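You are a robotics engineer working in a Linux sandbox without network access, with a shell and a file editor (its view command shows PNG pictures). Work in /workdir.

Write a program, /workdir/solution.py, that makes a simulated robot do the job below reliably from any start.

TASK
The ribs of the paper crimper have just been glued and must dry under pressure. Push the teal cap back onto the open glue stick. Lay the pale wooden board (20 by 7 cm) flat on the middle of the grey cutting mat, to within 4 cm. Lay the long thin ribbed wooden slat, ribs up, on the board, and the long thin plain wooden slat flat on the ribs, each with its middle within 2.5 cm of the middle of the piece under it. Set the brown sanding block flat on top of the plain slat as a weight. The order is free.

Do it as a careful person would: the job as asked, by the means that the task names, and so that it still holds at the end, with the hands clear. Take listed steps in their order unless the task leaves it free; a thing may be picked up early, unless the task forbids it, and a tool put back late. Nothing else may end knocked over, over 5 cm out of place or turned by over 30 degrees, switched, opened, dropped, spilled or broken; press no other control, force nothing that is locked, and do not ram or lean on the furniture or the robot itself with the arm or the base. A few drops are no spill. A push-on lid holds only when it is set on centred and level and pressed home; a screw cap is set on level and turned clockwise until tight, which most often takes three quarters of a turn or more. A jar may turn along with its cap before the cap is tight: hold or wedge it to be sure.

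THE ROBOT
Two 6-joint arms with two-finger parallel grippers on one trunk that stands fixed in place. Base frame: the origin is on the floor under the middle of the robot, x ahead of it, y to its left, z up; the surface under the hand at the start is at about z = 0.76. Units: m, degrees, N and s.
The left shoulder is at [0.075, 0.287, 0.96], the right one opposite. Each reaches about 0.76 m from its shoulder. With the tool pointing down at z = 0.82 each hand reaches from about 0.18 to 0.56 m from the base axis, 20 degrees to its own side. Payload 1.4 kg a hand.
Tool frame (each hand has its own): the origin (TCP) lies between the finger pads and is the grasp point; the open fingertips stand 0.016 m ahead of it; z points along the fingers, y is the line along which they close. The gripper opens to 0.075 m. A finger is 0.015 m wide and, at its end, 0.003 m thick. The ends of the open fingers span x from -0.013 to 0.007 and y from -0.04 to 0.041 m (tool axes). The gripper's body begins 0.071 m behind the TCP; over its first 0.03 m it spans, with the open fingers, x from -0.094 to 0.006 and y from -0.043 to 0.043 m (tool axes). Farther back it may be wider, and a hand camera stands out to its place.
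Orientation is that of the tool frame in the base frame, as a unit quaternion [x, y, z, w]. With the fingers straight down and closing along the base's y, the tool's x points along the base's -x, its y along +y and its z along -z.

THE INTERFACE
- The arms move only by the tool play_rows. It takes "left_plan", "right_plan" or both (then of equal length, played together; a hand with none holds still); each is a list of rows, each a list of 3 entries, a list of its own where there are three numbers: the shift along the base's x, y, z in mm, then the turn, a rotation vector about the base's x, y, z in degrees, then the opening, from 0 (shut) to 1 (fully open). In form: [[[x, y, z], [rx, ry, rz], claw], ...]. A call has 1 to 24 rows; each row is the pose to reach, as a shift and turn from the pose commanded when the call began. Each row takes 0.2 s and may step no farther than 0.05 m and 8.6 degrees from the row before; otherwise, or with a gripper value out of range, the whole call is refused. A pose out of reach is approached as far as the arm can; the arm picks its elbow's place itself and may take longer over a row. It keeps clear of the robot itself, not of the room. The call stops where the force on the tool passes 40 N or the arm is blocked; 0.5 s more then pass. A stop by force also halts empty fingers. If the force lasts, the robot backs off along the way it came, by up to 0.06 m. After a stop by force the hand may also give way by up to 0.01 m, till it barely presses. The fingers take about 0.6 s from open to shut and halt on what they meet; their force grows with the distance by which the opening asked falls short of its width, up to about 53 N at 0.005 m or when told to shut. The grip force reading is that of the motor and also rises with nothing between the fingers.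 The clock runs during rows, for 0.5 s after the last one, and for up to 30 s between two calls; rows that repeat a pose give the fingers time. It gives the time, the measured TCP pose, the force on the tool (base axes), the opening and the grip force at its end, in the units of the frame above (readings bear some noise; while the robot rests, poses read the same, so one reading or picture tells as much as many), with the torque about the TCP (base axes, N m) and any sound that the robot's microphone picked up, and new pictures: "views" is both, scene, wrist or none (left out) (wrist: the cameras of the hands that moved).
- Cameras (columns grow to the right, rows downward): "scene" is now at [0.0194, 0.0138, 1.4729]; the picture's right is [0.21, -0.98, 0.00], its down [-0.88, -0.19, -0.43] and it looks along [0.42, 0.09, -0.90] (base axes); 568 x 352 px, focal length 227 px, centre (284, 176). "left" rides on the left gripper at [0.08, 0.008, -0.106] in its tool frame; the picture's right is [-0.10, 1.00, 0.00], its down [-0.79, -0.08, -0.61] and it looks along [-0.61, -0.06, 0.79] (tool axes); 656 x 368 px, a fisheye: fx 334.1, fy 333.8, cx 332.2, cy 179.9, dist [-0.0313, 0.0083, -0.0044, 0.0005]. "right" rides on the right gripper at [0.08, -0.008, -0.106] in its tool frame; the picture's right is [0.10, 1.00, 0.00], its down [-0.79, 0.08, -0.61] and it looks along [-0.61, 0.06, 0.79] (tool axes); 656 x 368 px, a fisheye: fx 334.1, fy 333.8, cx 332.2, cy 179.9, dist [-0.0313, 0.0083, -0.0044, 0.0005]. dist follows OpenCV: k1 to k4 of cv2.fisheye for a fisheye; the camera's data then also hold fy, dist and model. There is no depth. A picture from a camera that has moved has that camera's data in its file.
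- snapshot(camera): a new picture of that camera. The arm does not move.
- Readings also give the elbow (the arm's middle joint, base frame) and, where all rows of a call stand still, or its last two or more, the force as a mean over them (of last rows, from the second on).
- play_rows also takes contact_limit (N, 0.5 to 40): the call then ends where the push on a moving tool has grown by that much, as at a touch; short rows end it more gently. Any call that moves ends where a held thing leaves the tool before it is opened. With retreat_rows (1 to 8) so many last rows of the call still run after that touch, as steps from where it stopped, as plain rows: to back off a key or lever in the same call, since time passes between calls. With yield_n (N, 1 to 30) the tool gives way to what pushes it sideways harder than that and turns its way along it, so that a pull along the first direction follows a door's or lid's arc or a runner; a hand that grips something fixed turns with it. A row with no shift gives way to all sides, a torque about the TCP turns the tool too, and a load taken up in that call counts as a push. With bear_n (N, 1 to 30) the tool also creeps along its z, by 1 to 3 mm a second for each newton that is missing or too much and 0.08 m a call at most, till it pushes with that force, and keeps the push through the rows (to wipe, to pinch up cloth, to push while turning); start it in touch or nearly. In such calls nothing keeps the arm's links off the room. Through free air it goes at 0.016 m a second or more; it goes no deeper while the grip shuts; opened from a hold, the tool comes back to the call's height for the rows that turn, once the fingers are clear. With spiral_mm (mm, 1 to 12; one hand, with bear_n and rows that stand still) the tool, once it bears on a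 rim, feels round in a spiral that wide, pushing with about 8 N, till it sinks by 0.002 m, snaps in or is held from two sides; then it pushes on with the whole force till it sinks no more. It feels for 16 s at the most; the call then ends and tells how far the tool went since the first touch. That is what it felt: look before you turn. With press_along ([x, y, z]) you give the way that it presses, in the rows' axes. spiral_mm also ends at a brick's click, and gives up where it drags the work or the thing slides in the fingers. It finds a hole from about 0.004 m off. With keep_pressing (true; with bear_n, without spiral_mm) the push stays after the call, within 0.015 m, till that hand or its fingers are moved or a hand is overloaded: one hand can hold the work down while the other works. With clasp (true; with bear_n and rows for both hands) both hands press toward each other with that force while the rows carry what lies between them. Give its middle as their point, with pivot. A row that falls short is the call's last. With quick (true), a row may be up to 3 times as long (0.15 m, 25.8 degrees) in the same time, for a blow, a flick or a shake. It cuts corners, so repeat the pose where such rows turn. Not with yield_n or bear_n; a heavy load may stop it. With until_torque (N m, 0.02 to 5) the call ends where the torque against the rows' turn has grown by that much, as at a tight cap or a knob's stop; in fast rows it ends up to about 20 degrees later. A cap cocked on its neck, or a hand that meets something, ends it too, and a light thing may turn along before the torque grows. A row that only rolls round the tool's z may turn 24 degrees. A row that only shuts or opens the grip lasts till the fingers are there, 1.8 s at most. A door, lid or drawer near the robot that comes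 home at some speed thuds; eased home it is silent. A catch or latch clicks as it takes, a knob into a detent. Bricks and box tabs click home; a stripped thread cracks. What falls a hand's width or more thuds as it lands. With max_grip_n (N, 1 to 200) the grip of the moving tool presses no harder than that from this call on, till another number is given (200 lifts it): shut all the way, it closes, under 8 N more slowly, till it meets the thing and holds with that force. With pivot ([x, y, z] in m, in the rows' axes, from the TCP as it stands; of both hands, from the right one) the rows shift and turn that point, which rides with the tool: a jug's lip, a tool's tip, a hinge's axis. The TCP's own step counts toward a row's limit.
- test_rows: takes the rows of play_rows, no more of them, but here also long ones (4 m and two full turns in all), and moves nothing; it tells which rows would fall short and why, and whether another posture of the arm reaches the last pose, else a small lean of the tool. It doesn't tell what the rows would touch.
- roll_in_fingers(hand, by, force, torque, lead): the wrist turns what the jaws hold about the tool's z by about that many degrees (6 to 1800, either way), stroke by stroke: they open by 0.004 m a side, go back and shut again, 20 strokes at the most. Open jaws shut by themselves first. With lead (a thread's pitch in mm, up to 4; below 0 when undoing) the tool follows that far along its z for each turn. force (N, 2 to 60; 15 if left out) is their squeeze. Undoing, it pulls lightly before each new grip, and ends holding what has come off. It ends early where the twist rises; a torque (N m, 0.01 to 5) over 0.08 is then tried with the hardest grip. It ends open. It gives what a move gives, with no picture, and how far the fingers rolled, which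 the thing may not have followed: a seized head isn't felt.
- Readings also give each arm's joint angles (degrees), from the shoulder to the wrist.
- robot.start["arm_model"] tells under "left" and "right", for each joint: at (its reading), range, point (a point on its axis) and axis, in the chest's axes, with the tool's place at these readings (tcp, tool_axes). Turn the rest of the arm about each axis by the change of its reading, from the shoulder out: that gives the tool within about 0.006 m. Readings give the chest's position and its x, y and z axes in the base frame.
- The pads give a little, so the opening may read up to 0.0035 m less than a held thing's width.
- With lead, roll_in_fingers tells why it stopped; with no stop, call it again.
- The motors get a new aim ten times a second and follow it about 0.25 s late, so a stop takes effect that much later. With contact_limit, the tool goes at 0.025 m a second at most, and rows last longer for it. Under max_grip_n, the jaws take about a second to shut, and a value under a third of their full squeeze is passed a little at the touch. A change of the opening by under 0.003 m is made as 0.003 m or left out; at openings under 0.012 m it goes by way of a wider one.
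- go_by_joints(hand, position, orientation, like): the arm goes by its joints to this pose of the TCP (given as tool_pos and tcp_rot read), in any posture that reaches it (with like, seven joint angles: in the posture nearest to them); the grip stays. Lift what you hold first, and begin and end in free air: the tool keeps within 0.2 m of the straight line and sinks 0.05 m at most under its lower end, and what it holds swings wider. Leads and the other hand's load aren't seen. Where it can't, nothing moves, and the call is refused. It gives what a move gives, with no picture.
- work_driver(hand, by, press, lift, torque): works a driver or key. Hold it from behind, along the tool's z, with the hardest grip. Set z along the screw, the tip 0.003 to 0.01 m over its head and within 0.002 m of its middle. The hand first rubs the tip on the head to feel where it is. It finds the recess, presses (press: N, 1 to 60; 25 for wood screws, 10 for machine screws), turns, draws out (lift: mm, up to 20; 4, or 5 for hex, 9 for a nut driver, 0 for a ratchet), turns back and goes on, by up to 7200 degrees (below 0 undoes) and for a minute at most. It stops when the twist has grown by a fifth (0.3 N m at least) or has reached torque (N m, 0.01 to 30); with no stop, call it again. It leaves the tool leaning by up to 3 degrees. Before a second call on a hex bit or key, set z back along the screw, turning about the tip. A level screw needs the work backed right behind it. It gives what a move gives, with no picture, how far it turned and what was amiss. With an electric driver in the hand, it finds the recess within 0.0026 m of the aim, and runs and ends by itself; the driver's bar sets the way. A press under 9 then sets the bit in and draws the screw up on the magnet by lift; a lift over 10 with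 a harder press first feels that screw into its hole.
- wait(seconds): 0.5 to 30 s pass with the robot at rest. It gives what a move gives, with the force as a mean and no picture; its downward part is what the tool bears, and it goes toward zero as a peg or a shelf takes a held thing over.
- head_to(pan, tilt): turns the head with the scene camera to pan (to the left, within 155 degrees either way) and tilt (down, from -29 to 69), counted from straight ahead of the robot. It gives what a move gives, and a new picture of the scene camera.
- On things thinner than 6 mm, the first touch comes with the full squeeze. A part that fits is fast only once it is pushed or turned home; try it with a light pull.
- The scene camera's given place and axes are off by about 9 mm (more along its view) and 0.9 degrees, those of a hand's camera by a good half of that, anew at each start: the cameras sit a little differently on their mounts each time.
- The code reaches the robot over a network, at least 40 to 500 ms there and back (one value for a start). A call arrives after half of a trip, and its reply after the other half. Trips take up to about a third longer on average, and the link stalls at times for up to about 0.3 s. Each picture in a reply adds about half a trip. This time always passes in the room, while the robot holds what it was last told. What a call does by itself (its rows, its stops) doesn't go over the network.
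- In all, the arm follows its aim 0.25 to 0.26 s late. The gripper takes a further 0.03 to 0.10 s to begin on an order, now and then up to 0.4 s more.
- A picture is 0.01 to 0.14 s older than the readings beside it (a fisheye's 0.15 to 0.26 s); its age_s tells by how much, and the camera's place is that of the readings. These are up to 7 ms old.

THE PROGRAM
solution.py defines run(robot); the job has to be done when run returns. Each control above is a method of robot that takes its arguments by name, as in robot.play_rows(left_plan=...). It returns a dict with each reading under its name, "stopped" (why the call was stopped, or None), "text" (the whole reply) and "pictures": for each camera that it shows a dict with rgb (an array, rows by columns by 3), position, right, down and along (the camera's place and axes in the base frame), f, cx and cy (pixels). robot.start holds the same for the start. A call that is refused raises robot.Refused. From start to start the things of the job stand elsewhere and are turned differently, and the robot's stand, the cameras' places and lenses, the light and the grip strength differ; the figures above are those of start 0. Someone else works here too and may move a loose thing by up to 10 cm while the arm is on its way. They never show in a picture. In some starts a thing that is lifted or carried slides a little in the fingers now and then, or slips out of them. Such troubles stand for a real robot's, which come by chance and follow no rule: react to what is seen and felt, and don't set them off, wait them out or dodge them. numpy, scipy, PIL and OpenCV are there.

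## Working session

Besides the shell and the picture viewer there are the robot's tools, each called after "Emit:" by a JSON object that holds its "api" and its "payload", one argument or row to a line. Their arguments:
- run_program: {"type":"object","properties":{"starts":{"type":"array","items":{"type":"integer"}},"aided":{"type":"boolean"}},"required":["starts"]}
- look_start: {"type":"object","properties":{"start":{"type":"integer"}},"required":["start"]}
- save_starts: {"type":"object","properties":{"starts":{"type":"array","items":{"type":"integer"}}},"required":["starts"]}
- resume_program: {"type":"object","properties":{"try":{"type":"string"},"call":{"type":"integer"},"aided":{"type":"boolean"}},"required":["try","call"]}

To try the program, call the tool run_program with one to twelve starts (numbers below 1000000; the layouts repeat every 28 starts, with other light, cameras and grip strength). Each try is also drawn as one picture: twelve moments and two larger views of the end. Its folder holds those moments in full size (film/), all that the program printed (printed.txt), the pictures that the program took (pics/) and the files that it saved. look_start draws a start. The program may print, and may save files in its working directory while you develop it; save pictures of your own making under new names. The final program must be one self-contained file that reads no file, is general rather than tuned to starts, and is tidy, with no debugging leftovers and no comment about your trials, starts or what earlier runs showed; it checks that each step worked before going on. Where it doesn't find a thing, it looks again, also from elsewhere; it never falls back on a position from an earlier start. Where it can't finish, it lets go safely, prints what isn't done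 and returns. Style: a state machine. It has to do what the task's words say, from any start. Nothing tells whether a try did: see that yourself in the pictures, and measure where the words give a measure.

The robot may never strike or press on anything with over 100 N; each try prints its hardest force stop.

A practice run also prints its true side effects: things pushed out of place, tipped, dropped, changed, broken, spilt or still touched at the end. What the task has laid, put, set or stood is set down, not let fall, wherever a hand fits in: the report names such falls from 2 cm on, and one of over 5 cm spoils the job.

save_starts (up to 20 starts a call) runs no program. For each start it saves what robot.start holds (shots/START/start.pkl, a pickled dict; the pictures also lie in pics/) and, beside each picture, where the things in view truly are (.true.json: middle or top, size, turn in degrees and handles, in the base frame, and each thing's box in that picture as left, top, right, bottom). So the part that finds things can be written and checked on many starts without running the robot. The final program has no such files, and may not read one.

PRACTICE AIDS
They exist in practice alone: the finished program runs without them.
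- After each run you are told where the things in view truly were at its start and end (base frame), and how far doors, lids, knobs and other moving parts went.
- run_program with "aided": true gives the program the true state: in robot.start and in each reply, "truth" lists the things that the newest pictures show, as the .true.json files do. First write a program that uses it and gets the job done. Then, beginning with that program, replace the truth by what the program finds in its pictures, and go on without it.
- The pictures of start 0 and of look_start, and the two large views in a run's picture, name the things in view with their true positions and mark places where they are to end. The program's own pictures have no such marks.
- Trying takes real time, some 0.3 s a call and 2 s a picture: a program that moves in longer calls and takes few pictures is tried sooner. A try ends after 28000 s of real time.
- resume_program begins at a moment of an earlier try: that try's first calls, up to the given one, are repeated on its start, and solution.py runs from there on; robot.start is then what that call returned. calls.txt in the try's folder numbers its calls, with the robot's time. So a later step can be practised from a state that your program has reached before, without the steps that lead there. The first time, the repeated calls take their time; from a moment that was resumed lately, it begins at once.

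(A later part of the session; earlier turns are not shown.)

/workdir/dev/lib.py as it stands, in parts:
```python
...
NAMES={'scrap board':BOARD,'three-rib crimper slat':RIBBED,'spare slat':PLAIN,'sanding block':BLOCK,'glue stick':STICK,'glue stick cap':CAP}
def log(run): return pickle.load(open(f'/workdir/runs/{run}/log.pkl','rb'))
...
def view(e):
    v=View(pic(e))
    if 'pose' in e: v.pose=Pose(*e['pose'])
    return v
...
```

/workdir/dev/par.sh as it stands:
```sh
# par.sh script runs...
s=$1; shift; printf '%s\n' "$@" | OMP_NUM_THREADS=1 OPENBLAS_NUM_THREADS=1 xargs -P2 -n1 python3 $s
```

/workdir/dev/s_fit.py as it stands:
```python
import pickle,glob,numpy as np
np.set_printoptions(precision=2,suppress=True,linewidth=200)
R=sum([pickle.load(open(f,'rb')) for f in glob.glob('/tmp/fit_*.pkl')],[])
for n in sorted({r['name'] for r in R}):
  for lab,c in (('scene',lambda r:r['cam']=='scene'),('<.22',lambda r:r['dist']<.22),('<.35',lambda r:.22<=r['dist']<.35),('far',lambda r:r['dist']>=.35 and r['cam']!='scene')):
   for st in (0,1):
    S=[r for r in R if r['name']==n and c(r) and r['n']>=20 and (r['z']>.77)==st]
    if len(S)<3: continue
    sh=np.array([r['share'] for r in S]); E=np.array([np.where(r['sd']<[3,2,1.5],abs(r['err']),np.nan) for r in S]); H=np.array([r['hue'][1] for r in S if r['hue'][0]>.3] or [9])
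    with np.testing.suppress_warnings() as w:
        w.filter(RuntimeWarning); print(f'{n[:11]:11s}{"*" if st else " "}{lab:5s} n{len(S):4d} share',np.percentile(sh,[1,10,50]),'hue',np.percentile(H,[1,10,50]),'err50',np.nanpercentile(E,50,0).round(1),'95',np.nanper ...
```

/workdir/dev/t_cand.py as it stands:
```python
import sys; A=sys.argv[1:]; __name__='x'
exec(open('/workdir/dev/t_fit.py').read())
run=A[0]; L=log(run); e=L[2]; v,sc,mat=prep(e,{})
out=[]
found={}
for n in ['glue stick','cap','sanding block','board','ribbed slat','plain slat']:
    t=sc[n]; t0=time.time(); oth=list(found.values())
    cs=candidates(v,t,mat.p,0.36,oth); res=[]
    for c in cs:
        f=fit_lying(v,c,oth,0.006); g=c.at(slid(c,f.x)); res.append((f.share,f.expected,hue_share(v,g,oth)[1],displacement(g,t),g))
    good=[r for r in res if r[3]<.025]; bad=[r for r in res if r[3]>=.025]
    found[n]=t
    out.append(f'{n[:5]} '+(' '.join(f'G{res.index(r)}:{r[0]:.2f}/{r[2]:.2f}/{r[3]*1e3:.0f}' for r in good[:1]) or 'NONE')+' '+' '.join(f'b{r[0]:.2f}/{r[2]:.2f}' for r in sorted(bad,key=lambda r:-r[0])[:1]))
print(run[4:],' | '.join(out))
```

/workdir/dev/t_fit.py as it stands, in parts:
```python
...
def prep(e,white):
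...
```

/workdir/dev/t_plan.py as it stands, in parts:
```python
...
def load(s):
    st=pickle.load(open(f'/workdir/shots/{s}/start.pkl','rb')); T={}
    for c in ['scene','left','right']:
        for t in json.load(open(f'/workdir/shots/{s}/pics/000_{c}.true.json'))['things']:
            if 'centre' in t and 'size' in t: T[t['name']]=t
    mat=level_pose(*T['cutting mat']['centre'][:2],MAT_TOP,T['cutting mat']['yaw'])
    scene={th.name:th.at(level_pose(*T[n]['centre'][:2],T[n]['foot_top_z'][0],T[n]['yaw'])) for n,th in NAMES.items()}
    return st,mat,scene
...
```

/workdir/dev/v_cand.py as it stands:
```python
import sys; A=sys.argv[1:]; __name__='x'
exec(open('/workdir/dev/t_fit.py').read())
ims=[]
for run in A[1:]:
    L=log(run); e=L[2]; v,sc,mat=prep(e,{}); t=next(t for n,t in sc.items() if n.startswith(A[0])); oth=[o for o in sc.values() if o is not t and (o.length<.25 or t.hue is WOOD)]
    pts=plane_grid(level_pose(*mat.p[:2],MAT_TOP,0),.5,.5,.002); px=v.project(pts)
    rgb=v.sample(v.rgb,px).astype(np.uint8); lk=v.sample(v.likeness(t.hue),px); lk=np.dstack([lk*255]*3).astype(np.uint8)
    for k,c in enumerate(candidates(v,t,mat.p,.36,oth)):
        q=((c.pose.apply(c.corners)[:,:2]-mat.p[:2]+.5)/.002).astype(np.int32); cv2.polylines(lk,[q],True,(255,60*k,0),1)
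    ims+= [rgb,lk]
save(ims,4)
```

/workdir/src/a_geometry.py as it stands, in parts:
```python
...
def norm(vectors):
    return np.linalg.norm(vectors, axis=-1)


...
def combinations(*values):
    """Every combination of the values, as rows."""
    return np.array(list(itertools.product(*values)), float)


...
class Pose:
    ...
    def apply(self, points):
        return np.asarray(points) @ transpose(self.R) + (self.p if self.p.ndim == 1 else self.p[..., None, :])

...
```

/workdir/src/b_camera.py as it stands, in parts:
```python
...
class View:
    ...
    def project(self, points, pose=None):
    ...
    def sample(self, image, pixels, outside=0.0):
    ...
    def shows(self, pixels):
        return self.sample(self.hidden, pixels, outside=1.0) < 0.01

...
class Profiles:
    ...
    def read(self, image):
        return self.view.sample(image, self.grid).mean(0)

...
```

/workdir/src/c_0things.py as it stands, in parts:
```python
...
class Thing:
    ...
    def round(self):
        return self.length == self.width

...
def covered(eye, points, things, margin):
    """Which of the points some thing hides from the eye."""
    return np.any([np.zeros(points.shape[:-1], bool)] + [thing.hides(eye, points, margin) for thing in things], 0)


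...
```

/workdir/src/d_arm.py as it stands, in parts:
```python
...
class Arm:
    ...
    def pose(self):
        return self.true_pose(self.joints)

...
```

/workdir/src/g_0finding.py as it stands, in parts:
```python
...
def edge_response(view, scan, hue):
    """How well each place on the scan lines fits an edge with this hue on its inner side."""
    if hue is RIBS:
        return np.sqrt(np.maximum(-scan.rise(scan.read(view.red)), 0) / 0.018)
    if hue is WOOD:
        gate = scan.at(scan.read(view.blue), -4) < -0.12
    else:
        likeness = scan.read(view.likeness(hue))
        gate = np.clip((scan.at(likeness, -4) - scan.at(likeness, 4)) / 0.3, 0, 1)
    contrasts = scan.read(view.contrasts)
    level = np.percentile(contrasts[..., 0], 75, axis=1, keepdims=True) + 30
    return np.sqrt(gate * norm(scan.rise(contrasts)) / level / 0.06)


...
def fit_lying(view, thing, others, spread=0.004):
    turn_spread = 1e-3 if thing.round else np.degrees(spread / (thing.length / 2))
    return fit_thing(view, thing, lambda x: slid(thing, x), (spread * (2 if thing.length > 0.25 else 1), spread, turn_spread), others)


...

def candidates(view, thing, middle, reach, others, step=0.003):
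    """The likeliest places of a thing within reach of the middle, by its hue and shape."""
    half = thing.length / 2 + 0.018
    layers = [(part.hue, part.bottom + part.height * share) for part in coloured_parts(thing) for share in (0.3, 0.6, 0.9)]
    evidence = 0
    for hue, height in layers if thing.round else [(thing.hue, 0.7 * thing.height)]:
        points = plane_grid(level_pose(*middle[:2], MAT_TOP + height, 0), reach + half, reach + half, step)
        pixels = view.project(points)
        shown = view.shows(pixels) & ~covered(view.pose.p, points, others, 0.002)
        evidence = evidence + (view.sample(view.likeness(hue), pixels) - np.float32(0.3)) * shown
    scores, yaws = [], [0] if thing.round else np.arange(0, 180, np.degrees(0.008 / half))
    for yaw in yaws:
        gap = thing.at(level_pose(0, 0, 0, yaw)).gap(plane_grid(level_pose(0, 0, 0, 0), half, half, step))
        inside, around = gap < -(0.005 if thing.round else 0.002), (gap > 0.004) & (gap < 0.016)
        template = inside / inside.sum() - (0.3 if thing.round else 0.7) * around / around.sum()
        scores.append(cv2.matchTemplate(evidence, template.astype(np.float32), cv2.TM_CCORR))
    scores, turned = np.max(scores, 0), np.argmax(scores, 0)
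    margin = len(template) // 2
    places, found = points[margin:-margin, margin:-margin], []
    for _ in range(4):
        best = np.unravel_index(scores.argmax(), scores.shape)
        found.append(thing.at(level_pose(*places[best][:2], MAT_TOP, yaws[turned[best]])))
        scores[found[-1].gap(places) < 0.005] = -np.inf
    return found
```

View /tmp/m.png

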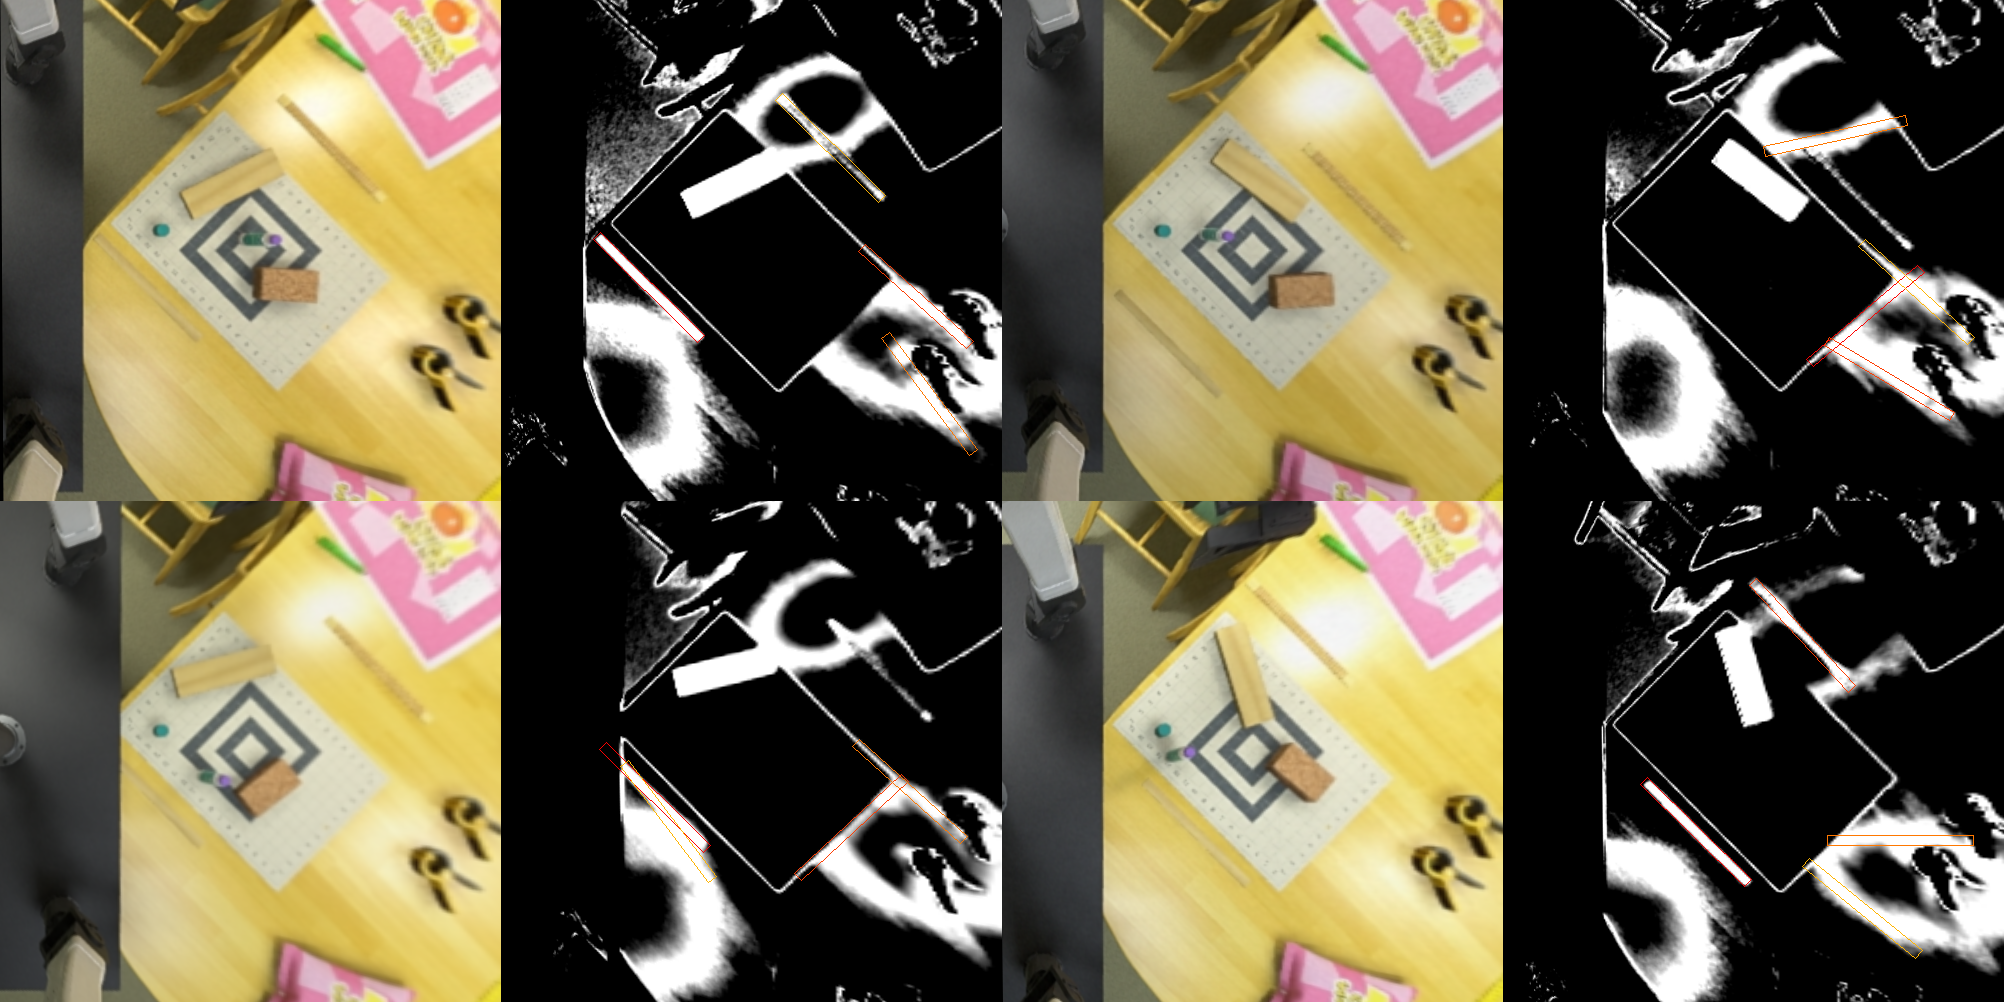

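```bash
cd /workdir && ls /tmp/fit_* | wc -l; python3 dev/s_fit.py | grep -E 'plain|board|ribb'
```

```text
8
board       scene n  15 share [0.77 0.79 0.88] hue [1. 1. 1.] err50 [0.7 0.8 0.4] 95 [1.1 1.1 0.9]
board       <.22  n  67 share [0.93 0.96 1.  ] hue [0.92 0.97 1.  ] err50 [0.2 0.4 0.4] 95 [0.9 1.  0.6]
board       <.35  n 133 share [0.89 0.95 0.99] hue [0.88 1.   1.  ] err50 [0.2 0.4 0.3] 95 [0.8 1.  0.6]
board       far   n  56 share [0.8  0.88 0.97] hue [0.37 0.96 1.  ] err50 [0.4 0.4 0.2] 95 [1.3 1.  0.4]
plain slat  scene n   8 share [0.96 0.96 1.  ] hue [0.98 0.98 1.  ] err50 [1.2 0.5 0.1] 95 [1.8 0.9 0.2]
plain slat *scene n   7 share [0.82 0.84 0.9 ] hue [0.96 0.96 0.96] err50 [1.7 0.4 0.2] 95 [7.3 0.7 0.3]
plain slat  <.22  n   8 share [0.78 0.83 0.88] hue [0.98 0.98 1.  ] err50 [0.3 0.5 0.1] 95 [0.9 0.8 0.2]
plain slat *<.22  n  13 share [0.71 0.86 0.97] hue [0.87 0.89 1.  ] err50 [0.4 0.4 0.2] 95 [1.1 1.  0.4]
plain slat  <.35  n  55 share [0.54 0.79 0.93] hue [0.98 1.   1.  ] err50 [0.8 0.5 0.1] 95 [1.4 1.3 0.7]
plain slat *<.35  n  37 share [0.57 0.69 0.97] hue [0.85 0.94 1.  ] err50 [0.6 0.5 0.2] 95 [2.2 1.4 0.6]
plain slat  far   n  77 share [0.29 0.53 0.9 ] hue [0.75 0.96 1.  ] err50 [1.1 0.5 0.1] 95 [3.7 7.6 0.6]
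plain slat *far   n   6 share [0.7  0.7  0.71] hue [0.96 0.97 0.98] err50 [0.4 0.9 0.2] 95 [ 1.  12.7  1.1]
ribbed slat scene n   8 share [0.62 0.64 0.79] hue [0.64 0.69 0.83] err50 [1.6 0.8 0.5] 95 [3.2 1.7 1. ]
ribbed slat <.22  n   7 share [1. 1. 1.] hue [0.49 0.5  0.82] err50 [0.7 0.6 0.1] 95 [1.6 1.  0.3]
ribbed slat*<.22  n   9 share [0.19 0.19 1.  ] hue [0.55 0.59 0.69] err50 [0.9 0.6 0.1] 95 [ 1.  22.8  0.5]
ribbed slat <.35  n  28 share [0.54 0.55 0.92] hue [0.56 0.72 0.88] err50 [0.9 0.9 0.1] 95 [1.6 1.7 0.7]
ribbed slat*<.35  n  25 share [0.6  0.88 0.99] hue [0.62 0.73 0.87] err50 [0.7 0.6 0.2] 95 [1.1 1.5 0.5]
ribbed slat far   n  79 share [0.52 0.6  0.93] hue [0.49 0.68 0.81] err50 [0.5 1.2 0.5] 95 [1.3 3.  1.4]
ribbed slat*far   n   4 share [0.69 0.71 0.76] hue [0.94 0.94 0.96] err50 [1.1 0.7 0.5] 95 [1.8 0.7 0.5]
```

```bash
cd /workdir && python3 - <<'EOF'
import re
s=open('src/g_0finding.py').read()
s=s.replace("""    if hue is WOOD:
        gate = scan.at(scan.read(view.blue), -4) < -0.12
    else:
        likeness = scan.read(view.likeness(hue))
        gate = np.clip((scan.at(likeness, -4) - scan.at(likeness, 4)) / 0.3, 0, 1)
""","""    likeness = scan.read(view.likeness(hue))
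    outside = 0 if hue is WOOD else scan.at(likeness, 4)
    gate = np.clip((scan.at(likeness, -4) - outside) / 0.3, 0, 1)
""")
s=s.replace("""        evidence = evidence + (view.sample(view.likeness(hue), pixels) - np.float32(0.3)) * shown
""","""        likeness = view.sample(view.likeness(hue), pixels)
        if thing.length > 0.25:
            likeness *= stands_out(view.sample(view.rgb, pixels), 1 + 2 * round(1.5 * thing.width / step))
        evidence = evidence + (likeness - np.float32(0.3)) * shown
""")
s=s.replace("""def candidates(view""","""def stands_out(colours, size):
    \"\"\"How clearly each pixel differs from its surroundings; a lamp's glare on the table does not.\"\"\"
    around = cv2.medianBlur(colours.astype(np.uint8), size).astype(np.float32)
    return np.clip(norm(colours - around) / (norm(around) + 30) / 0.05, 0, 1)


def candidates(view""")
open('src/g_0finding.py','w').write(s)
EOF
sed -i 's/f=fit_lying(v,c,oth,0.006)/f=fit_lying(v,c,oth,0.004)/' dev/t_cand.py
time sh dev/par.sh dev/t_cand.py $(ls runs | grep -E '^01[23]') | sed 's/glue.*| board/board/'
```

```text
start14 board G0:0.82/1.00/3 b0.41/0.84 | ribbe G0:1.00/0.87/4 b0.81/0.84 | plain G0:1.00/0.98/4 b0.56/0.58
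start0 board G0:0.94/1.00/1 b0.35/0.91 | ribbe G0:0.78/0.80/4 b0.54/0.90 | plain G0:1.00/1.00/4 b0.69/0.71
start25 board G0:0.94/1.00/2 b0.28/0.89 | ribbe G0:0.79/0.86/3 b0.62/0.81 | plain G0:1.00/0.99/3 b1.00/0.68
start21 board G0:0.94/1.00/3 b0.68/0.94 | ribbe G0:0.99/0.86/3 b0.38/0.72 | plain G0:1.00/1.00/3 b0.98/0.38
start3 board G0:0.86/1.00/2 b0.39/1.00 | ribbe G0:0.66/0.69/11 b0.60/0.83 | plain G0:1.00/1.00/3 b0.96/0.77
start8 board G0:0.86/1.00/1 b0.56/0.85 | ribbe G0:1.00/0.85/4 b0.82/0.90 | plain G0:0.91/0.99/11 b1.00/0.67
start10 board G0:0.86/1.00/1 b0.50/0.88 | ribbe G0:1.00/0.90/3 b0.50/0.46 | plain G0:1.00/1.00/4 b1.00/0.44
start11 board G0:0.91/1.00/2 b0.50/0.91 | ribbe G0:0.97/0.90/3 b0.54/0.47 | plain G0:1.00/1.00/3 b1.00/0.42
start12 board G0:0.94/1.00/1 b0.50/0.86 | ribbe G0:0.90/0.87/4 b0.44/0.42 | plain G0:0.98/1.00/3 b1.00/0.53
start13 board G0:0.93/1.00/3 b0.46/0.99 | ribbe G0:0.94/0.85/10 b0.43/0.75 | plain NONE b1.00/0.52
start16 board G0:0.88/1.00/1 b0.51/0.90 | ribbe G0:0.94/0.86/3 b0.62/0.81 | plain G0:1.00/1.00/3 b1.00/0.48
start15 board G0:0.88/1.00/2 b0.31/1.00 | ribbe G0:0.99/0.88/3 b0.43/0.74 | plain G0:1.00/1.00/4 b0.98/0.47
start19 board G0:0.99/1.00/3 b0.57/0.69 | ribbe G0:0.76/0.72/4 b0.57/0.83 | plain G1:0.96/1.00/4 b0.89/0.81
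start20 board G0:0.86/1.00/1 b0.42/0.81 | ribbe G0:0.97/0.96/3 b0.37/0.55 | plain G0:0.96/1.00/3 b0.59/0.97
start21 board G0:0.93/1.00/3 b0.66/0.94 | ribbe G0:0.99/0.87/3 b0.55/0.60 | plain G0:1.00/1.00/3 b0.95/0.40
start4 board G0:0.89/1.00/2 b0.54/0.65 | ribbe G0:0.91/0.88/5 b0.35/0.86 | plain G0:1.00/1.00/3 b0.94/0.71
start5 board G0:0.85/1.00/1 b0.49/0.96 | ribbe G0:0.91/0.85/4 b0.47/0.82 | plain G0:0.80/0.98/11 b0.99/0.58
start6 board G0:0.94/1.00/2 b0.36/0.99 | ribbe G1:0.68/0.74/4 b0.88/0.85 | plain G0:1.00/0.99/2 b0.95/0.87
real	0m33.561s
user	0m59.564s
sys	0m6.453s
```

```bash
cd /workdir && ls /tmp/fit_*; time sh dev/par.sh dev/t_fit.py $(ls /tmp/fit_* | sed 's/.*fit_//; s/.pkl//'); python3 dev/s_fit.py | grep -E 'plain|board'
```

```text
/tmp/fit_012_start0.pkl
/tmp/fit_012_start14.pkl
/tmp/fit_012_start25.pkl
/tmp/fit_012_start3.pkl
/tmp/fit_013_start15.pkl
/tmp/fit_013_start19.pkl
/tmp/fit_013_start20.pkl
/tmp/fit_013_start6.pkl
board       scene n  15 share [0.77 0.81 0.9 ] hue [1. 1. 1.] err50 [0.7 0.9 0.4] 95 [1.  1.1 0.8]
board       <.22  n  67 share [0.92 0.96 1.  ] hue [0.92 0.97 1.  ] err50 [0.2 0.4 0.4] 95 [0.9 1.  0.6]
board       <.35  n 133 share [0.92 0.96 1.  ] hue [0.88 1.   1.  ] err50 [0.2 0.4 0.3] 95 [0.8 1.  0.6]
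board       far   n  56 share [0.66 0.9  0.98] hue [0.37 0.96 1.  ] err50 [0.4 0.4 0.2] 95 [1.4 1.  0.5]
plain slat  scene n   8 share [0.96 0.96 1.  ] hue [0.98 0.98 1.  ] err50 [1.1 0.5 0.1] 95 [1.8 0.9 0.2]
plain slat *scene n   7 share [0.82 0.84 0.9 ] hue [0.96 0.96 0.96] err50 [1.7 0.4 0.2] 95 [7.3 0.7 0.3]
plain slat  <.22  n   8 share [0.74 0.82 0.88] hue [0.98 0.98 1.  ] err50 [0.3 0.5 0.1] 95 [0.9 0.9 0.2]
plain slat *<.22  n  13 share [0.71 0.85 0.98] hue [0.87 0.89 1.  ] err50 [0.4 0.4 0.2] 95 [1.  1.  0.4]
plain slat  <.35  n  55 share [0.54 0.8  0.93] hue [0.98 1.   1.  ] err50 [0.8 0.5 0.1] 95 [1.5 1.2 0.7]
plain slat *<.35  n  38 share [0.38 0.65 0.97] hue [0.85 0.94 1.  ] err50 [0.7 0.5 0.2] 95 [3.2 1.4 0.6]
plain slat  far   n  75 share [0.51 0.72 0.95] hue [0.75 0.96 1.  ] err50 [1.  0.4 0.1] 95 [2.  1.3 0.5]
plain slat *far   n   6 share [0.7  0.7  0.72] hue [0.96 0.97 0.98] err50 [0.4 0.9 0.2] 95 [1.  1.1 0.2]
real	0m50.114s
user	1m34.375s
sys	0m2.649s
```

```bash
cd /workdir && sed -i 's/lk=v.sample(v.likeness(t.hue),px);/lk=v.sample(v.likeness(t.hue),px)*stands_out(v.sample(v.rgb,px),31);/' dev/v_cand.py && python3 dev/v_cand.py plain 013_start13 013_start19 && cp /tmp/m.png /tmp/a.png && python3 dev/v_cand.py ribb 013_start6 012_start3 && python3 -c "
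import cv2,numpy as np
cv2.imwrite('/tmp/m.png',np.vstack([cv2.imread('/tmp/a.png'),cv2.imread('/tmp/m.png')]))"
```

```text
(no output)
```

View /tmp/m.png

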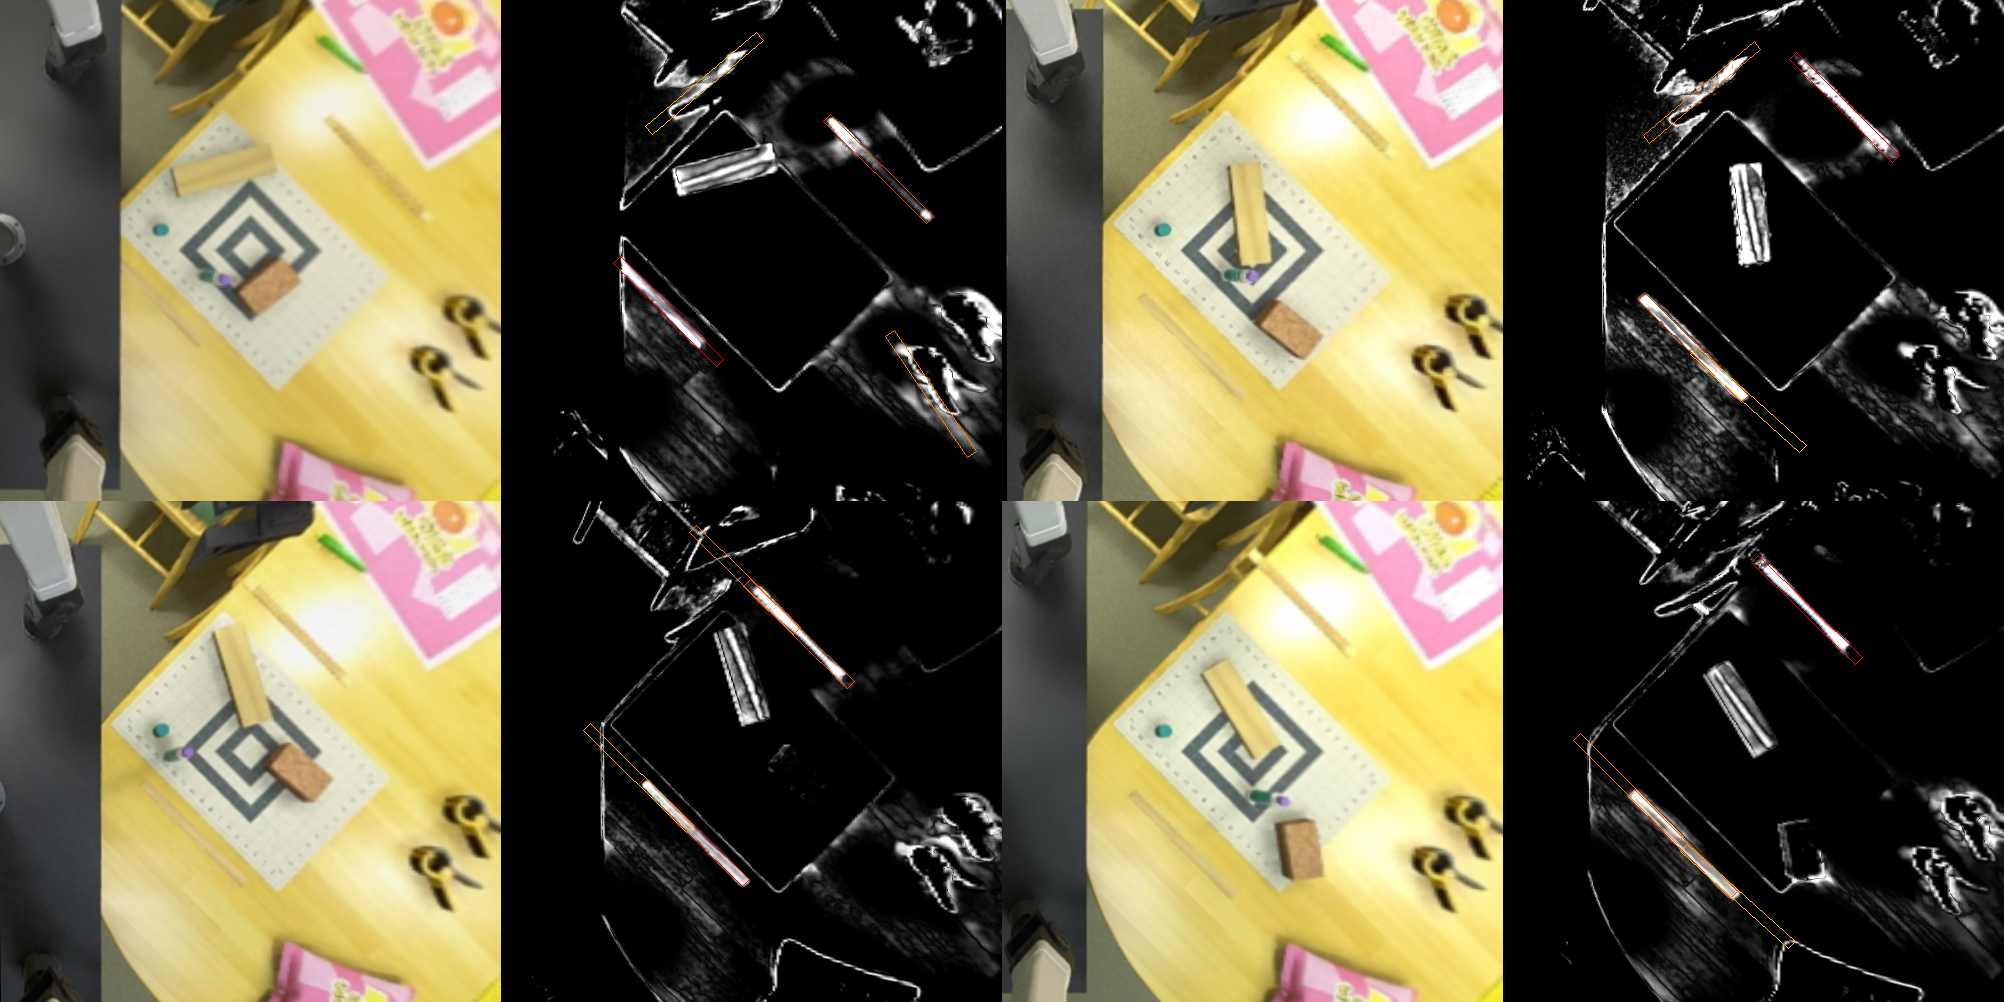

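```bash
cd /workdir && cat > dev/t_red.py <<'EOF'
import sys; A=sys.argv[1:]; __name__='x'
exec(open('/workdir/dev/t_fit.py').read())
run=A[0]; white={}; R=[]
for k,e in enumerate(log(run)[:52]):
    if k>4 and k%2: continue
    v,sc,mat=prep(e,white)
    if v is None: continue
    for n in ('ribbed slat','plain slat'):
        t=sc[n]
        if e.get('held') and e['held'][0]==n: continue
        oth=[o for o in sc.values() if o is not t]+[PLATFORM]
        pts=t.pose.apply(combinations(np.linspace(-.11,.11,23),np.linspace(-.006,.006,7),[t.height])); px=v.project(pts); ok=v.shows(px)&~covered(v.pose.p,pts,oth,.003)
        if ok.mean()<.4: continue
        o=(PLAIN if t.hue is RIBS else RIBBED).at(t.pose); f=fit_lying(v,t,oth); g=fit_lying(v,o,oth)
        R.append(dict(run=run,k=k,cam=e['cam'],name=n,red=v.sample(v.red,px[ok]).mean(),blue=v.sample(v.blue,px[ok]).mean(),own=f.share,other=g.share,dist=norm(v.pose.p-t.pose.p),light=v.sample(v.light,px[ok]).mean()))
pickle.dump(R,open(f'/tmp/red_{run}.pkl','wb'))
EOF
time sh dev/par.sh dev/t_red.py $(ls runs | grep -E '^01[23]'); python3 - <<'EOF'
import pickle,glob,numpy as np
np.set_printoptions(precision=3,suppress=True,linewidth=200)
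R=sum([pickle.load(open(f,'rb')) for f in glob.glob('/tmp/red_*.pkl')],[])
for n in ('ribbed slat','plain slat'):
  for lab,c in (('scene',lambda r:r['cam']=='scene'),('near',lambda r:r['dist']<.35),('far',lambda r:r['dist']>=.35 and r['cam']!='scene')):
    S=[r for r in R if r['name']==n and c(r)]
    print(n,lab,len(S),*[f'{k} '+str(np.percentile([r[k] for r in S],[0,5,50,95,100])) for k in ('red','own','other')])
EOF
```

```text
ribbed slat scene 35 red [0.017 0.023 0.035 0.044 0.053] own [0.206 0.482 0.912 1.    1.   ] other [0.722 0.722 0.988 1.    1.   ]
ribbed slat near 74 red [0.021 0.045 0.059 0.078 0.119] own [0.5   0.544 0.983 1.    1.   ] other [0.455 0.51  0.84  1.    1.   ]
ribbed slat far 105 red [-0.043  0.037  0.063  0.094  0.103] own [0.5   0.544 0.912 1.    1.   ] other [0.014 0.251 0.697 0.967 1.   ]
plain slat scene 38 red [0.003 0.004 0.008 0.017 0.018] own [0.84  0.909 1.    1.    1.   ] other [0.015 0.082 0.382 0.811 0.912]
plain slat near 97 red [-0.009  0.001  0.009  0.022  0.033] own [0.617 0.693 0.925 1.    1.   ] other [0.    0.    0.31  0.506 0.692]
plain slat far 87 red [-0.049  0.     0.009  0.018  0.032] own [0.38  0.582 0.939 1.    1.   ] other [0.048 0.16  0.456 0.709 1.   ]
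real	1m4.178s
user	1m54.718s
sys	0m6.881s
```

```bash
cd /workdir && cat > /tmp/mv.py <<'EOF'
exec(open('/workdir/dev/lib.py').read())
import os
for run in sorted(os.listdir('/workdir/runs')):
    if run[:3] not in('012','013'): continue
    L=log(run); last={}; heldnames=set(); out=[]; order=[]
    for k,e in enumerate(L):
        if e.get('held'):
            heldnames.add(e['held'][0])
            if not order or order[-1]!=e['held'][0][:5]: order.append(e['held'][0][:5])
        for n,t in e['T'].items():
            nm=NAMES[n].name if n in NAMES else n
            if n in last and nm not in heldnames:
                d=np.array(t['centre'])-last[n]['centre']
                if norm(d)>.008: out.append(f'{nm}@{k}({e["tag"]},done {order}) {(d*1e3).round()} dyaw {t["yaw"]-last[n]["yaw"]}')
            last[n]=t
    print(run,out)
EOF
python3 /tmp/mv.py
```

```text
012_start0 ["spring clamp@28(approach,done ['cap', 'board', 'ribbe']) [-67. 101.   0.] dyaw 2.0", "spring clamp@30(carry,done ['cap', 'board', 'ribbe', 'plain']) [  67. -101.    0.] dyaw -2.0", "spring clamp@34(approach,done ['cap', 'board', 'ribbe', 'plain']) [-67. 101.   0.] dyaw 2.0", "spring clamp@35(approach,done ['cap', 'board', 'ribbe', 'plain']) [  67. -101.    0.] dyaw -2.0"]
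012_start14 ["spring clamp@34(approach,done ['cap', 'board', 'ribbe', 'plain']) [  67. -101.    0.] dyaw -2.0", "spring clamp@40(release,done ['cap', 'board', 'ribbe', 'plain', 'sandi']) [-67. 101.   0.] dyaw 2.0", "spring clamp@41(approach,done ['cap', 'board', 'ribbe', 'plain', 'sandi']) [  67. -101.    0.] dyaw -2.0", "spring clamp@44(carry,done ['cap', 'board', 'ribbe', 'plain', 'sandi']) [-67. 101.   0.] dyaw 2.0"]
012_start21 ["spring clamp@14(approach,done ['cap']) [  67. -101.    0.] dyaw -2.0", "spring clamp@28(approach,done ['cap', 'sandi', 'board']) [-67. 101.   0.] dyaw 2.0", "plain slat@35(approach,done ['cap', 'sandi', 'board', 'ribbe']) [-22.  56.   0.] dyaw 0.0"]
012_start25 ["spring clamp@28(approach,done ['cap', 'glue ', 'board']) [  67. -102.    0.] dyaw -2.0", "spring clamp@31(set_down,done ['cap', 'glue ', 'board', 'ribbe']) [-67. 102.   0.] dyaw 2.0", "spring clamp@41(approach,done ['cap', 'glue ', 'board', 'ribbe', 'plain']) [  67. -102.    0.] dyaw -2.0", "spring clamp@44(carry,done ['cap', 'glue ', 'board', 'ribbe', 'plain', 'sandi']) [-67. 102.   0.] dyaw 2.0"]
012_start3 ["spring clamp@34(approach,done ['cap', 'board', 'ribbe', 'plain']) [  67. -101.    0.] dyaw -2.0", "spring clamp@45(set_down,done ['cap', 'board', 'ribbe', 'plain', 'sandi']) [-67. 101.   0.] dyaw 2.0"]
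012_start8 ["spring clamp@21(approach,done ['cap', 'glue ']) [  67. -102.    0.] dyaw -2.0", "spring clamp@44(carry,done ['cap', 'glue ', 'sandi', 'board', 'ribbe', 'plain']) [-67. 102.   0.] dyaw 2.0", "spring clamp@48(approach,done ['cap', 'glue ', 'sandi', 'board', 'ribbe', 'plain']) [  67. -102.    0.] dyaw -2.0"]
013_start10 ["spring clamp@21(approach,done ['cap', 'board']) [  67. -101.    0.] dyaw -2.0", "spring clamp@22(carry,done ['cap', 'board', 'ribbe']) [-67. 101.   0.] dyaw 2.0", "spring clamp@34(approach,done ['cap', 'board', 'ribbe', 'plain']) [  67. -101.    0.] dyaw -2.0", "spring clamp@37(carry,done ['cap', 'board', 'ribbe', 'plain', 'sandi']) [-67. 101.   0.] dyaw 2.0"]
013_start11 []
013_start12 ["spring clamp@13(approach,done ['cap']) [  67. -102.    0.] dyaw -2.0", "spring clamp@23(carry,done ['cap', 'sandi', 'board']) [-67. 102.   0.] dyaw 2.0", "spring clamp@24(set_down,done ['cap', 'sandi', 'board']) [  67. -102.    0.] dyaw -2.0", "spring clamp@25(release,done ['cap', 'sandi', 'board']) [-67. 102.   0.] dyaw 2.0", "spring clamp@41(approach,done ['cap', 'sandi', 'board', 'ribbe', 'plain']) [  67. -102.    0.] dyaw -2.0", "spring clamp@44(carry,done ['cap', 'sandi', 'board', 'ribbe', 'plain', 'sandi']) [-67. 102.   0.] dyaw 2.0", "spring clamp@45(set_down,done ['cap', 'sandi', 'board', 'ribbe', 'plain', 'sandi']) [  67. -102.    0.] dyaw -2.0", "spring clamp@46(release,done ['cap', 'sandi', 'board', 'ribbe', 'plain', 'sandi']) [-67. 102.   0.] dyaw 2.0"]
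013_start13 ["spring clamp@23(carry,done ['cap', 'sandi', 'board']) [-67. 102.   0.] dyaw 2.0", "ribbed slat@28(approach,done ['cap', 'sandi', 'board']) [-46.  31.   0.] dyaw -4.0", "spring clamp@28(approach,done ['cap', 'sandi', 'board']) [  67. -102.    0.] dyaw -2.0", "spring clamp@30(approach,done ['cap', 'sandi', 'board']) [-67. 102.   0.] dyaw 2.0"]
013_start15 ["spring clamp@34(approach,done ['cap', 'board', 'ribbe', 'plain']) [  67. -101.    0.] dyaw -2.0", "spring clamp@39(release,done ['cap', 'board', 'ribbe', 'plain', 'sandi']) [-67. 101.   0.] dyaw 2.0"]
013_start16 ["spring clamp@31(carry,done ['cap', 'glue ', 'board']) [-67. 102.   0.] dyaw 2.0", "spring clamp@50(approach,done ['cap', 'glue ', 'board', 'ribbe', 'plain']) [  67. -102.    0.] dyaw -2.0", "spring clamp@52(carry,done ['cap', 'glue ', 'board', 'ribbe', 'plain', 'sandi']) [-67. 102.   0.] dyaw 2.0", "spring clamp@58(approach,done ['cap', 'glue ', 'board', 'ribbe', 'plain', 'sandi']) [  67. -102.    0.] dyaw -2.0", "spring clamp@60(carry,done ['cap', 'glue ', 'board', 'ribbe', 'plain', 'sandi']) [-67. 102.   0.] dyaw 2.0"]
013_start19 ["spring clamp@41(approach,done ['cap', 'glue ', 'board', 'ribbe', 'plain']) [  67. -102.    0.] dyaw -2.0"]
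013_start20 ["spring clamp@20(approach,done ['cap', 'board']) [ -25. -119.    0.] dyaw -2.0", "spring clamp@23(carry,done ['cap', 'board', 'ribbe']) [ 25. 119.   0.] dyaw 2.0", "spring clamp@24(set_down,done ['cap', 'board', 'ribbe']) [ -25. -119.    0.] dyaw -2.0", "spring clamp@25(release,done ['cap', 'board', 'ribbe']) [ 25. 119.   0.] dyaw 2.0", "spring clamp@35(approach,done ['cap', 'board', 'ribbe', 'plain']) [ -25. -119.    0.] dyaw -2.0", "spring clamp@37(carry,done ['cap', 'board', 'ribbe', 'plain', 'sandi']) [ 25. 119.   0.] dyaw 2.0"]
013_start21 ["sanding block@11(release,done ['cap']) [-68. -66.   0.] dyaw 0.0", "spring clamp@23(carry,done ['cap', 'glue ', 'sandi']) [  67. -101.    0.] dyaw -2.0", "spring clamp@26(release,done ['cap', 'glue ', 'sandi']) [-67. 101.   0.] dyaw 2.0", "spring clamp@48(approach,done ['cap', 'glue ', 'sandi', 'board', 'ribbe', 'plain']) [  67. -101.    0.] dyaw -2.0", "spring clamp@51(carry,done ['cap', 'glue ', 'sandi', 'board', 'ribbe', 'plain', 'sandi']) [-67. 101.   0.] dyaw 2.0"]
013_start4 []
013_start5 []
013_start6 ["spring clamp@42(approach,done ['cap', 'board', 'ribbe', 'plain']) [  67. -101.    0.] dyaw -2.0", "spring clamp@45(set_down,done ['cap', 'board', 'ribbe', 'plain', 'sandi']) [-67. 101.   0.] dyaw 2.0"]
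```

```bash
cd /workdir && cat dev/t_reg2.py; python3 - <<'EOF'
import pickle
st=pickle.load(open('/workdir/shots/0/start.pkl','rb')); print(st.keys()); print(st['text'][:600] if 'text' in st else '')
EOF
sed -n 1,12p runs/013_start6/calls.txt | cut -c1-200; tail -2 runs/013_start6/calls.txt | cut -c1-200
```

```text
exec(open('/workdir/dev/lib.py').read())
run=sys.argv[1]; show=list(map(int,sys.argv[2].split(','))); rng=range(int(sys.argv[3]),int(sys.argv[4])); cam=log(run)[show[0]]['cam']
st=pickle.load(open(f'/workdir/shots/{int(run.split("start")[1])%28}/start.pkl','rb')); L=log(run)
a=Arm(cam,st); ims=[]
for k,e in enumerate(L[:rng.stop]):
    if e['cam']!=cam: continue
    a._forget(np.exp(-np.linalg.norm(e['joints']-a.joints)/25)); a.joints=e['joints']; a.opening=e['opening']
    v=View(pic(e)); p0=a.pose; c0=a.camera_pose()
    if not e['held'] and a.finger_fits<4: a.fit_fingers(v)
    a.hide_hand(v); sc=true_scene(e); f=a.learn(v,true_mat(e),list(sc.values()))
    if k in rng: print(k,e['tag'][:5],f.agreeing,f.expected,'jump',(a.pose.minus(p0)*[1e3,1e3,1e3,1,1,1]).round(1),'off',(a.pose.minus(a.forward(a.joints))*[1e3,1e3,1e3,1,1,1]).round(1),e['joints'].round())
    if k in show:
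        im=big(e,1); dots(im,v.project(true_mat(e).apply(MARK_POINTS[MARK_KINDS<2])),(255,0,0),1); dots(im,v.project(true_mat(e).apply(MARK_POINTS[MARK_KINDS<2]),c0),(0,0,255),1); ims.append(im)
pickle.dump(ims,open(f'/tmp/{run}.pkl','wb'))
dict_keys(['stopped', 'text', 'time_s', 'left_tool_pos', 'left_tcp_rot', 'left_wrist_force', 'left_moment', 'left_opening', 'left_grasp_force', 'left_joint angles', 'left_elbow', 'right_tool_pos', 'right_tcp_rot', 'right_wrist_force', 'right_moment', 'right_opening', 'right_grasp_force', 'right_joint angles', 'right_elbow', 'chest position', 'chest axes', 'head pan, tilt', 'pictures', 'arm_model'])
time_s: 0.0
left_tool_pos: [0.2583, 0.0911, 1.0043]
left_tcp_rot: [0.001, 1.0, 0.001, 0.004]
left_wrist_force: [0.0, -0.9, -0.3]
left_moment: [-0.01, 0.02, -0.03]
left_opening: 0.075
left_grasp_force: 0.1
left_joint angles: [40.9, 10.5, 0.0, 87.5, 81.7, 90.3, 40.8]
left_elbow: [0.111, 0.2551, 1.22]
right_tool_pos: [0.3059, -0.1261, 0.9636]
right_tcp_rot: [-0.003, 1.0, 0.003, -0.005]
right_wrist_force: [-0.4, -0.1, -0.7]
right_moment: [0.03, 0.03, 0.05]
right_opening: 0.075
right_grasp_force: 0.0
right_joint angles: [30.7, 14.9, 0.0, 91.6, 73.9, 89.5, 30.4]
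right_elbow: [0.135, -0.2549, 1.2153]
1 5.6 s play_rows
2 9.0 s play_rows
3 13.6 s play_rows
4 15.2 s head_to
5 20.4 s play_rows
6 25.0 s play_rows
7 25.3 s snapshot
8 30.6 s play_rows
9 35.2 s play_rows
10 39.9 s play_rows
11 40.2 s snapshot
12 49.4 s play_rows
158 342.1 s play_rows
159 343.4 s head_to
```

```bash
cd /workdir && python3 - <<'EOF'
import pickle,glob,numpy as np
np.set_printoptions(precision=3,suppress=True,linewidth=200)
R=sum([pickle.load(open(f,'rb')) for f in glob.glob('/tmp/red_*.pkl')],[])
for n in ('ribbed slat','plain slat'):
    print(n,np.array([r['red'] for r in R if r['name']==n and r['k']==2]))
    print('  blue',np.array([r['blue'] for r in R if r['name']==n and r['k']==2]))
print([(r['run'],r['k'],r['name'][:5],round(float(r['red']),3),round(r['dist'],2),round(float(r['light']))) for r in R if r['cam']!='scene' and (r['red']<.042 if r['name'][0]=='r' else r['red']>.025 or r['red']<-.01)])
EOF
```

```text
ribbed slat [0.034 0.018 0.025 0.034 0.033 0.038 0.036 0.03  0.027 0.028 0.035 0.039 0.053 0.043 0.017 0.045 0.031 0.041]
  blue [-0.456 -0.37  -0.462 -0.456 -0.447 -0.449 -0.313 -0.472 -0.393 -0.327 -0.426 -0.401 -0.436 -0.452 -0.45  -0.383 -0.473 -0.453]
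plain slat [0.009 0.014 0.012 0.01  0.007 0.005 0.009 0.006 0.008 0.007 0.004 0.01  0.016 0.012 0.007 0.007 0.006 0.006]
  blue [-0.318 -0.312 -0.33  -0.32  -0.318 -0.33  -0.32  -0.324 -0.33  -0.333 -0.342 -0.337 -0.309 -0.321 -0.332 -0.33  -0.323 -0.342]
[('013_start19', 0, 'ribbe', 0.038, np.float64(0.67), 151), ('012_start0', 0, 'ribbe', 0.036, np.float64(0.57), 179), ('012_start0', 1, 'ribbe', 0.037, np.float64(0.49), 183), ('012_start0', 8, 'ribbe', 0.036, np.float64(0.38), 174), ('012_start0', 12, 'ribbe', 0.041, np.float64(0.43), 166), ('012_start0', 26, 'ribbe', 0.042, np.float64(0.26), 172), ('013_start12', 0, 'ribbe', 0.028, np.float64(0.85), 170), ('013_start4', 0, 'ribbe', 0.032, np.float64(0.85), 176), ('013_start4', 0, 'plain', 0.032, np.float64(0.45), 197), ('013_start6', 0, 'ribbe', -0.043, np.float64(0.63), 209), ('013_start6', 0, 'plain', -0.049, np.float64(0.39), 219), ('013_start5', 20, 'plain', 0.033, np.float64(0.33), 173), ('012_start8', 1, 'ribbe', 0.041, np.float64(0.57), 190), ('012_start8', 6, 'ribbe', 0.039, np.float64(0.51), 168), ('012_start8', 32, 'ribbe', 0.039, np.float64(0.44), 147), ('013_start13', 46, 'ribbe', 0.021, np.float64(0.3), 189), ('012_start14', 22, 'plain', -0.015, np.float64(0.61), 189)]
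```

```bash
cd /workdir && python3 - <<'EOF'
import pickle,glob,numpy as np
np.set_printoptions(precision=3,suppress=True,linewidth=200)
R=sum([pickle.load(open(f,'rb')) for f in glob.glob('/tmp/red_*.pkl')],[])
for c in (0.1,0.2,0.3):
 for n in ('ribbed slat','plain slat'):
  print(c,n,*[lab+str(np.percentile([r['red']-c*(r['blue']+.32) for r in R if r['name']==n and f(r) and r['k']>1],[0,3,50,97,100])) for lab,f in (('scene',lambda r:r['cam']=='scene'),('near',lambda r:r['dist']<.35),('far',lambda r:r['dist']>=.35 and r['cam']!='scene'))])
EOF
```

```text
0.1 ribbed slat scene[0.023 0.029 0.046 0.057 0.065] near[0.03  0.055 0.07  0.094 0.134] far[0.048 0.054 0.081 0.113 0.12 ]
0.1 plain slat scene[0.004 0.004 0.009 0.017 0.017] near[-0.01  -0.005  0.01   0.025  0.03 ] far[-0.008  0.001  0.009  0.019  0.02 ]
0.2 ribbed slat scene[0.028 0.03  0.057 0.07  0.076] near[0.04  0.066 0.081 0.108 0.149] far[0.06  0.065 0.093 0.131 0.137]
0.2 plain slat scene[0.003 0.004 0.01  0.016 0.017] near[-0.014 -0.008  0.009  0.027  0.034] far[-0.001  0.001  0.01   0.022  0.024]
0.3 ribbed slat scene[0.03  0.033 0.067 0.083 0.088] near[0.049 0.075 0.092 0.123 0.165] far[0.072 0.072 0.106 0.148 0.156]
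0.3 plain slat scene[0.002 0.003 0.011 0.016 0.017] near[-0.017 -0.011  0.009  0.03   0.039] far[-0.003  0.002  0.011  0.025  0.027]
```

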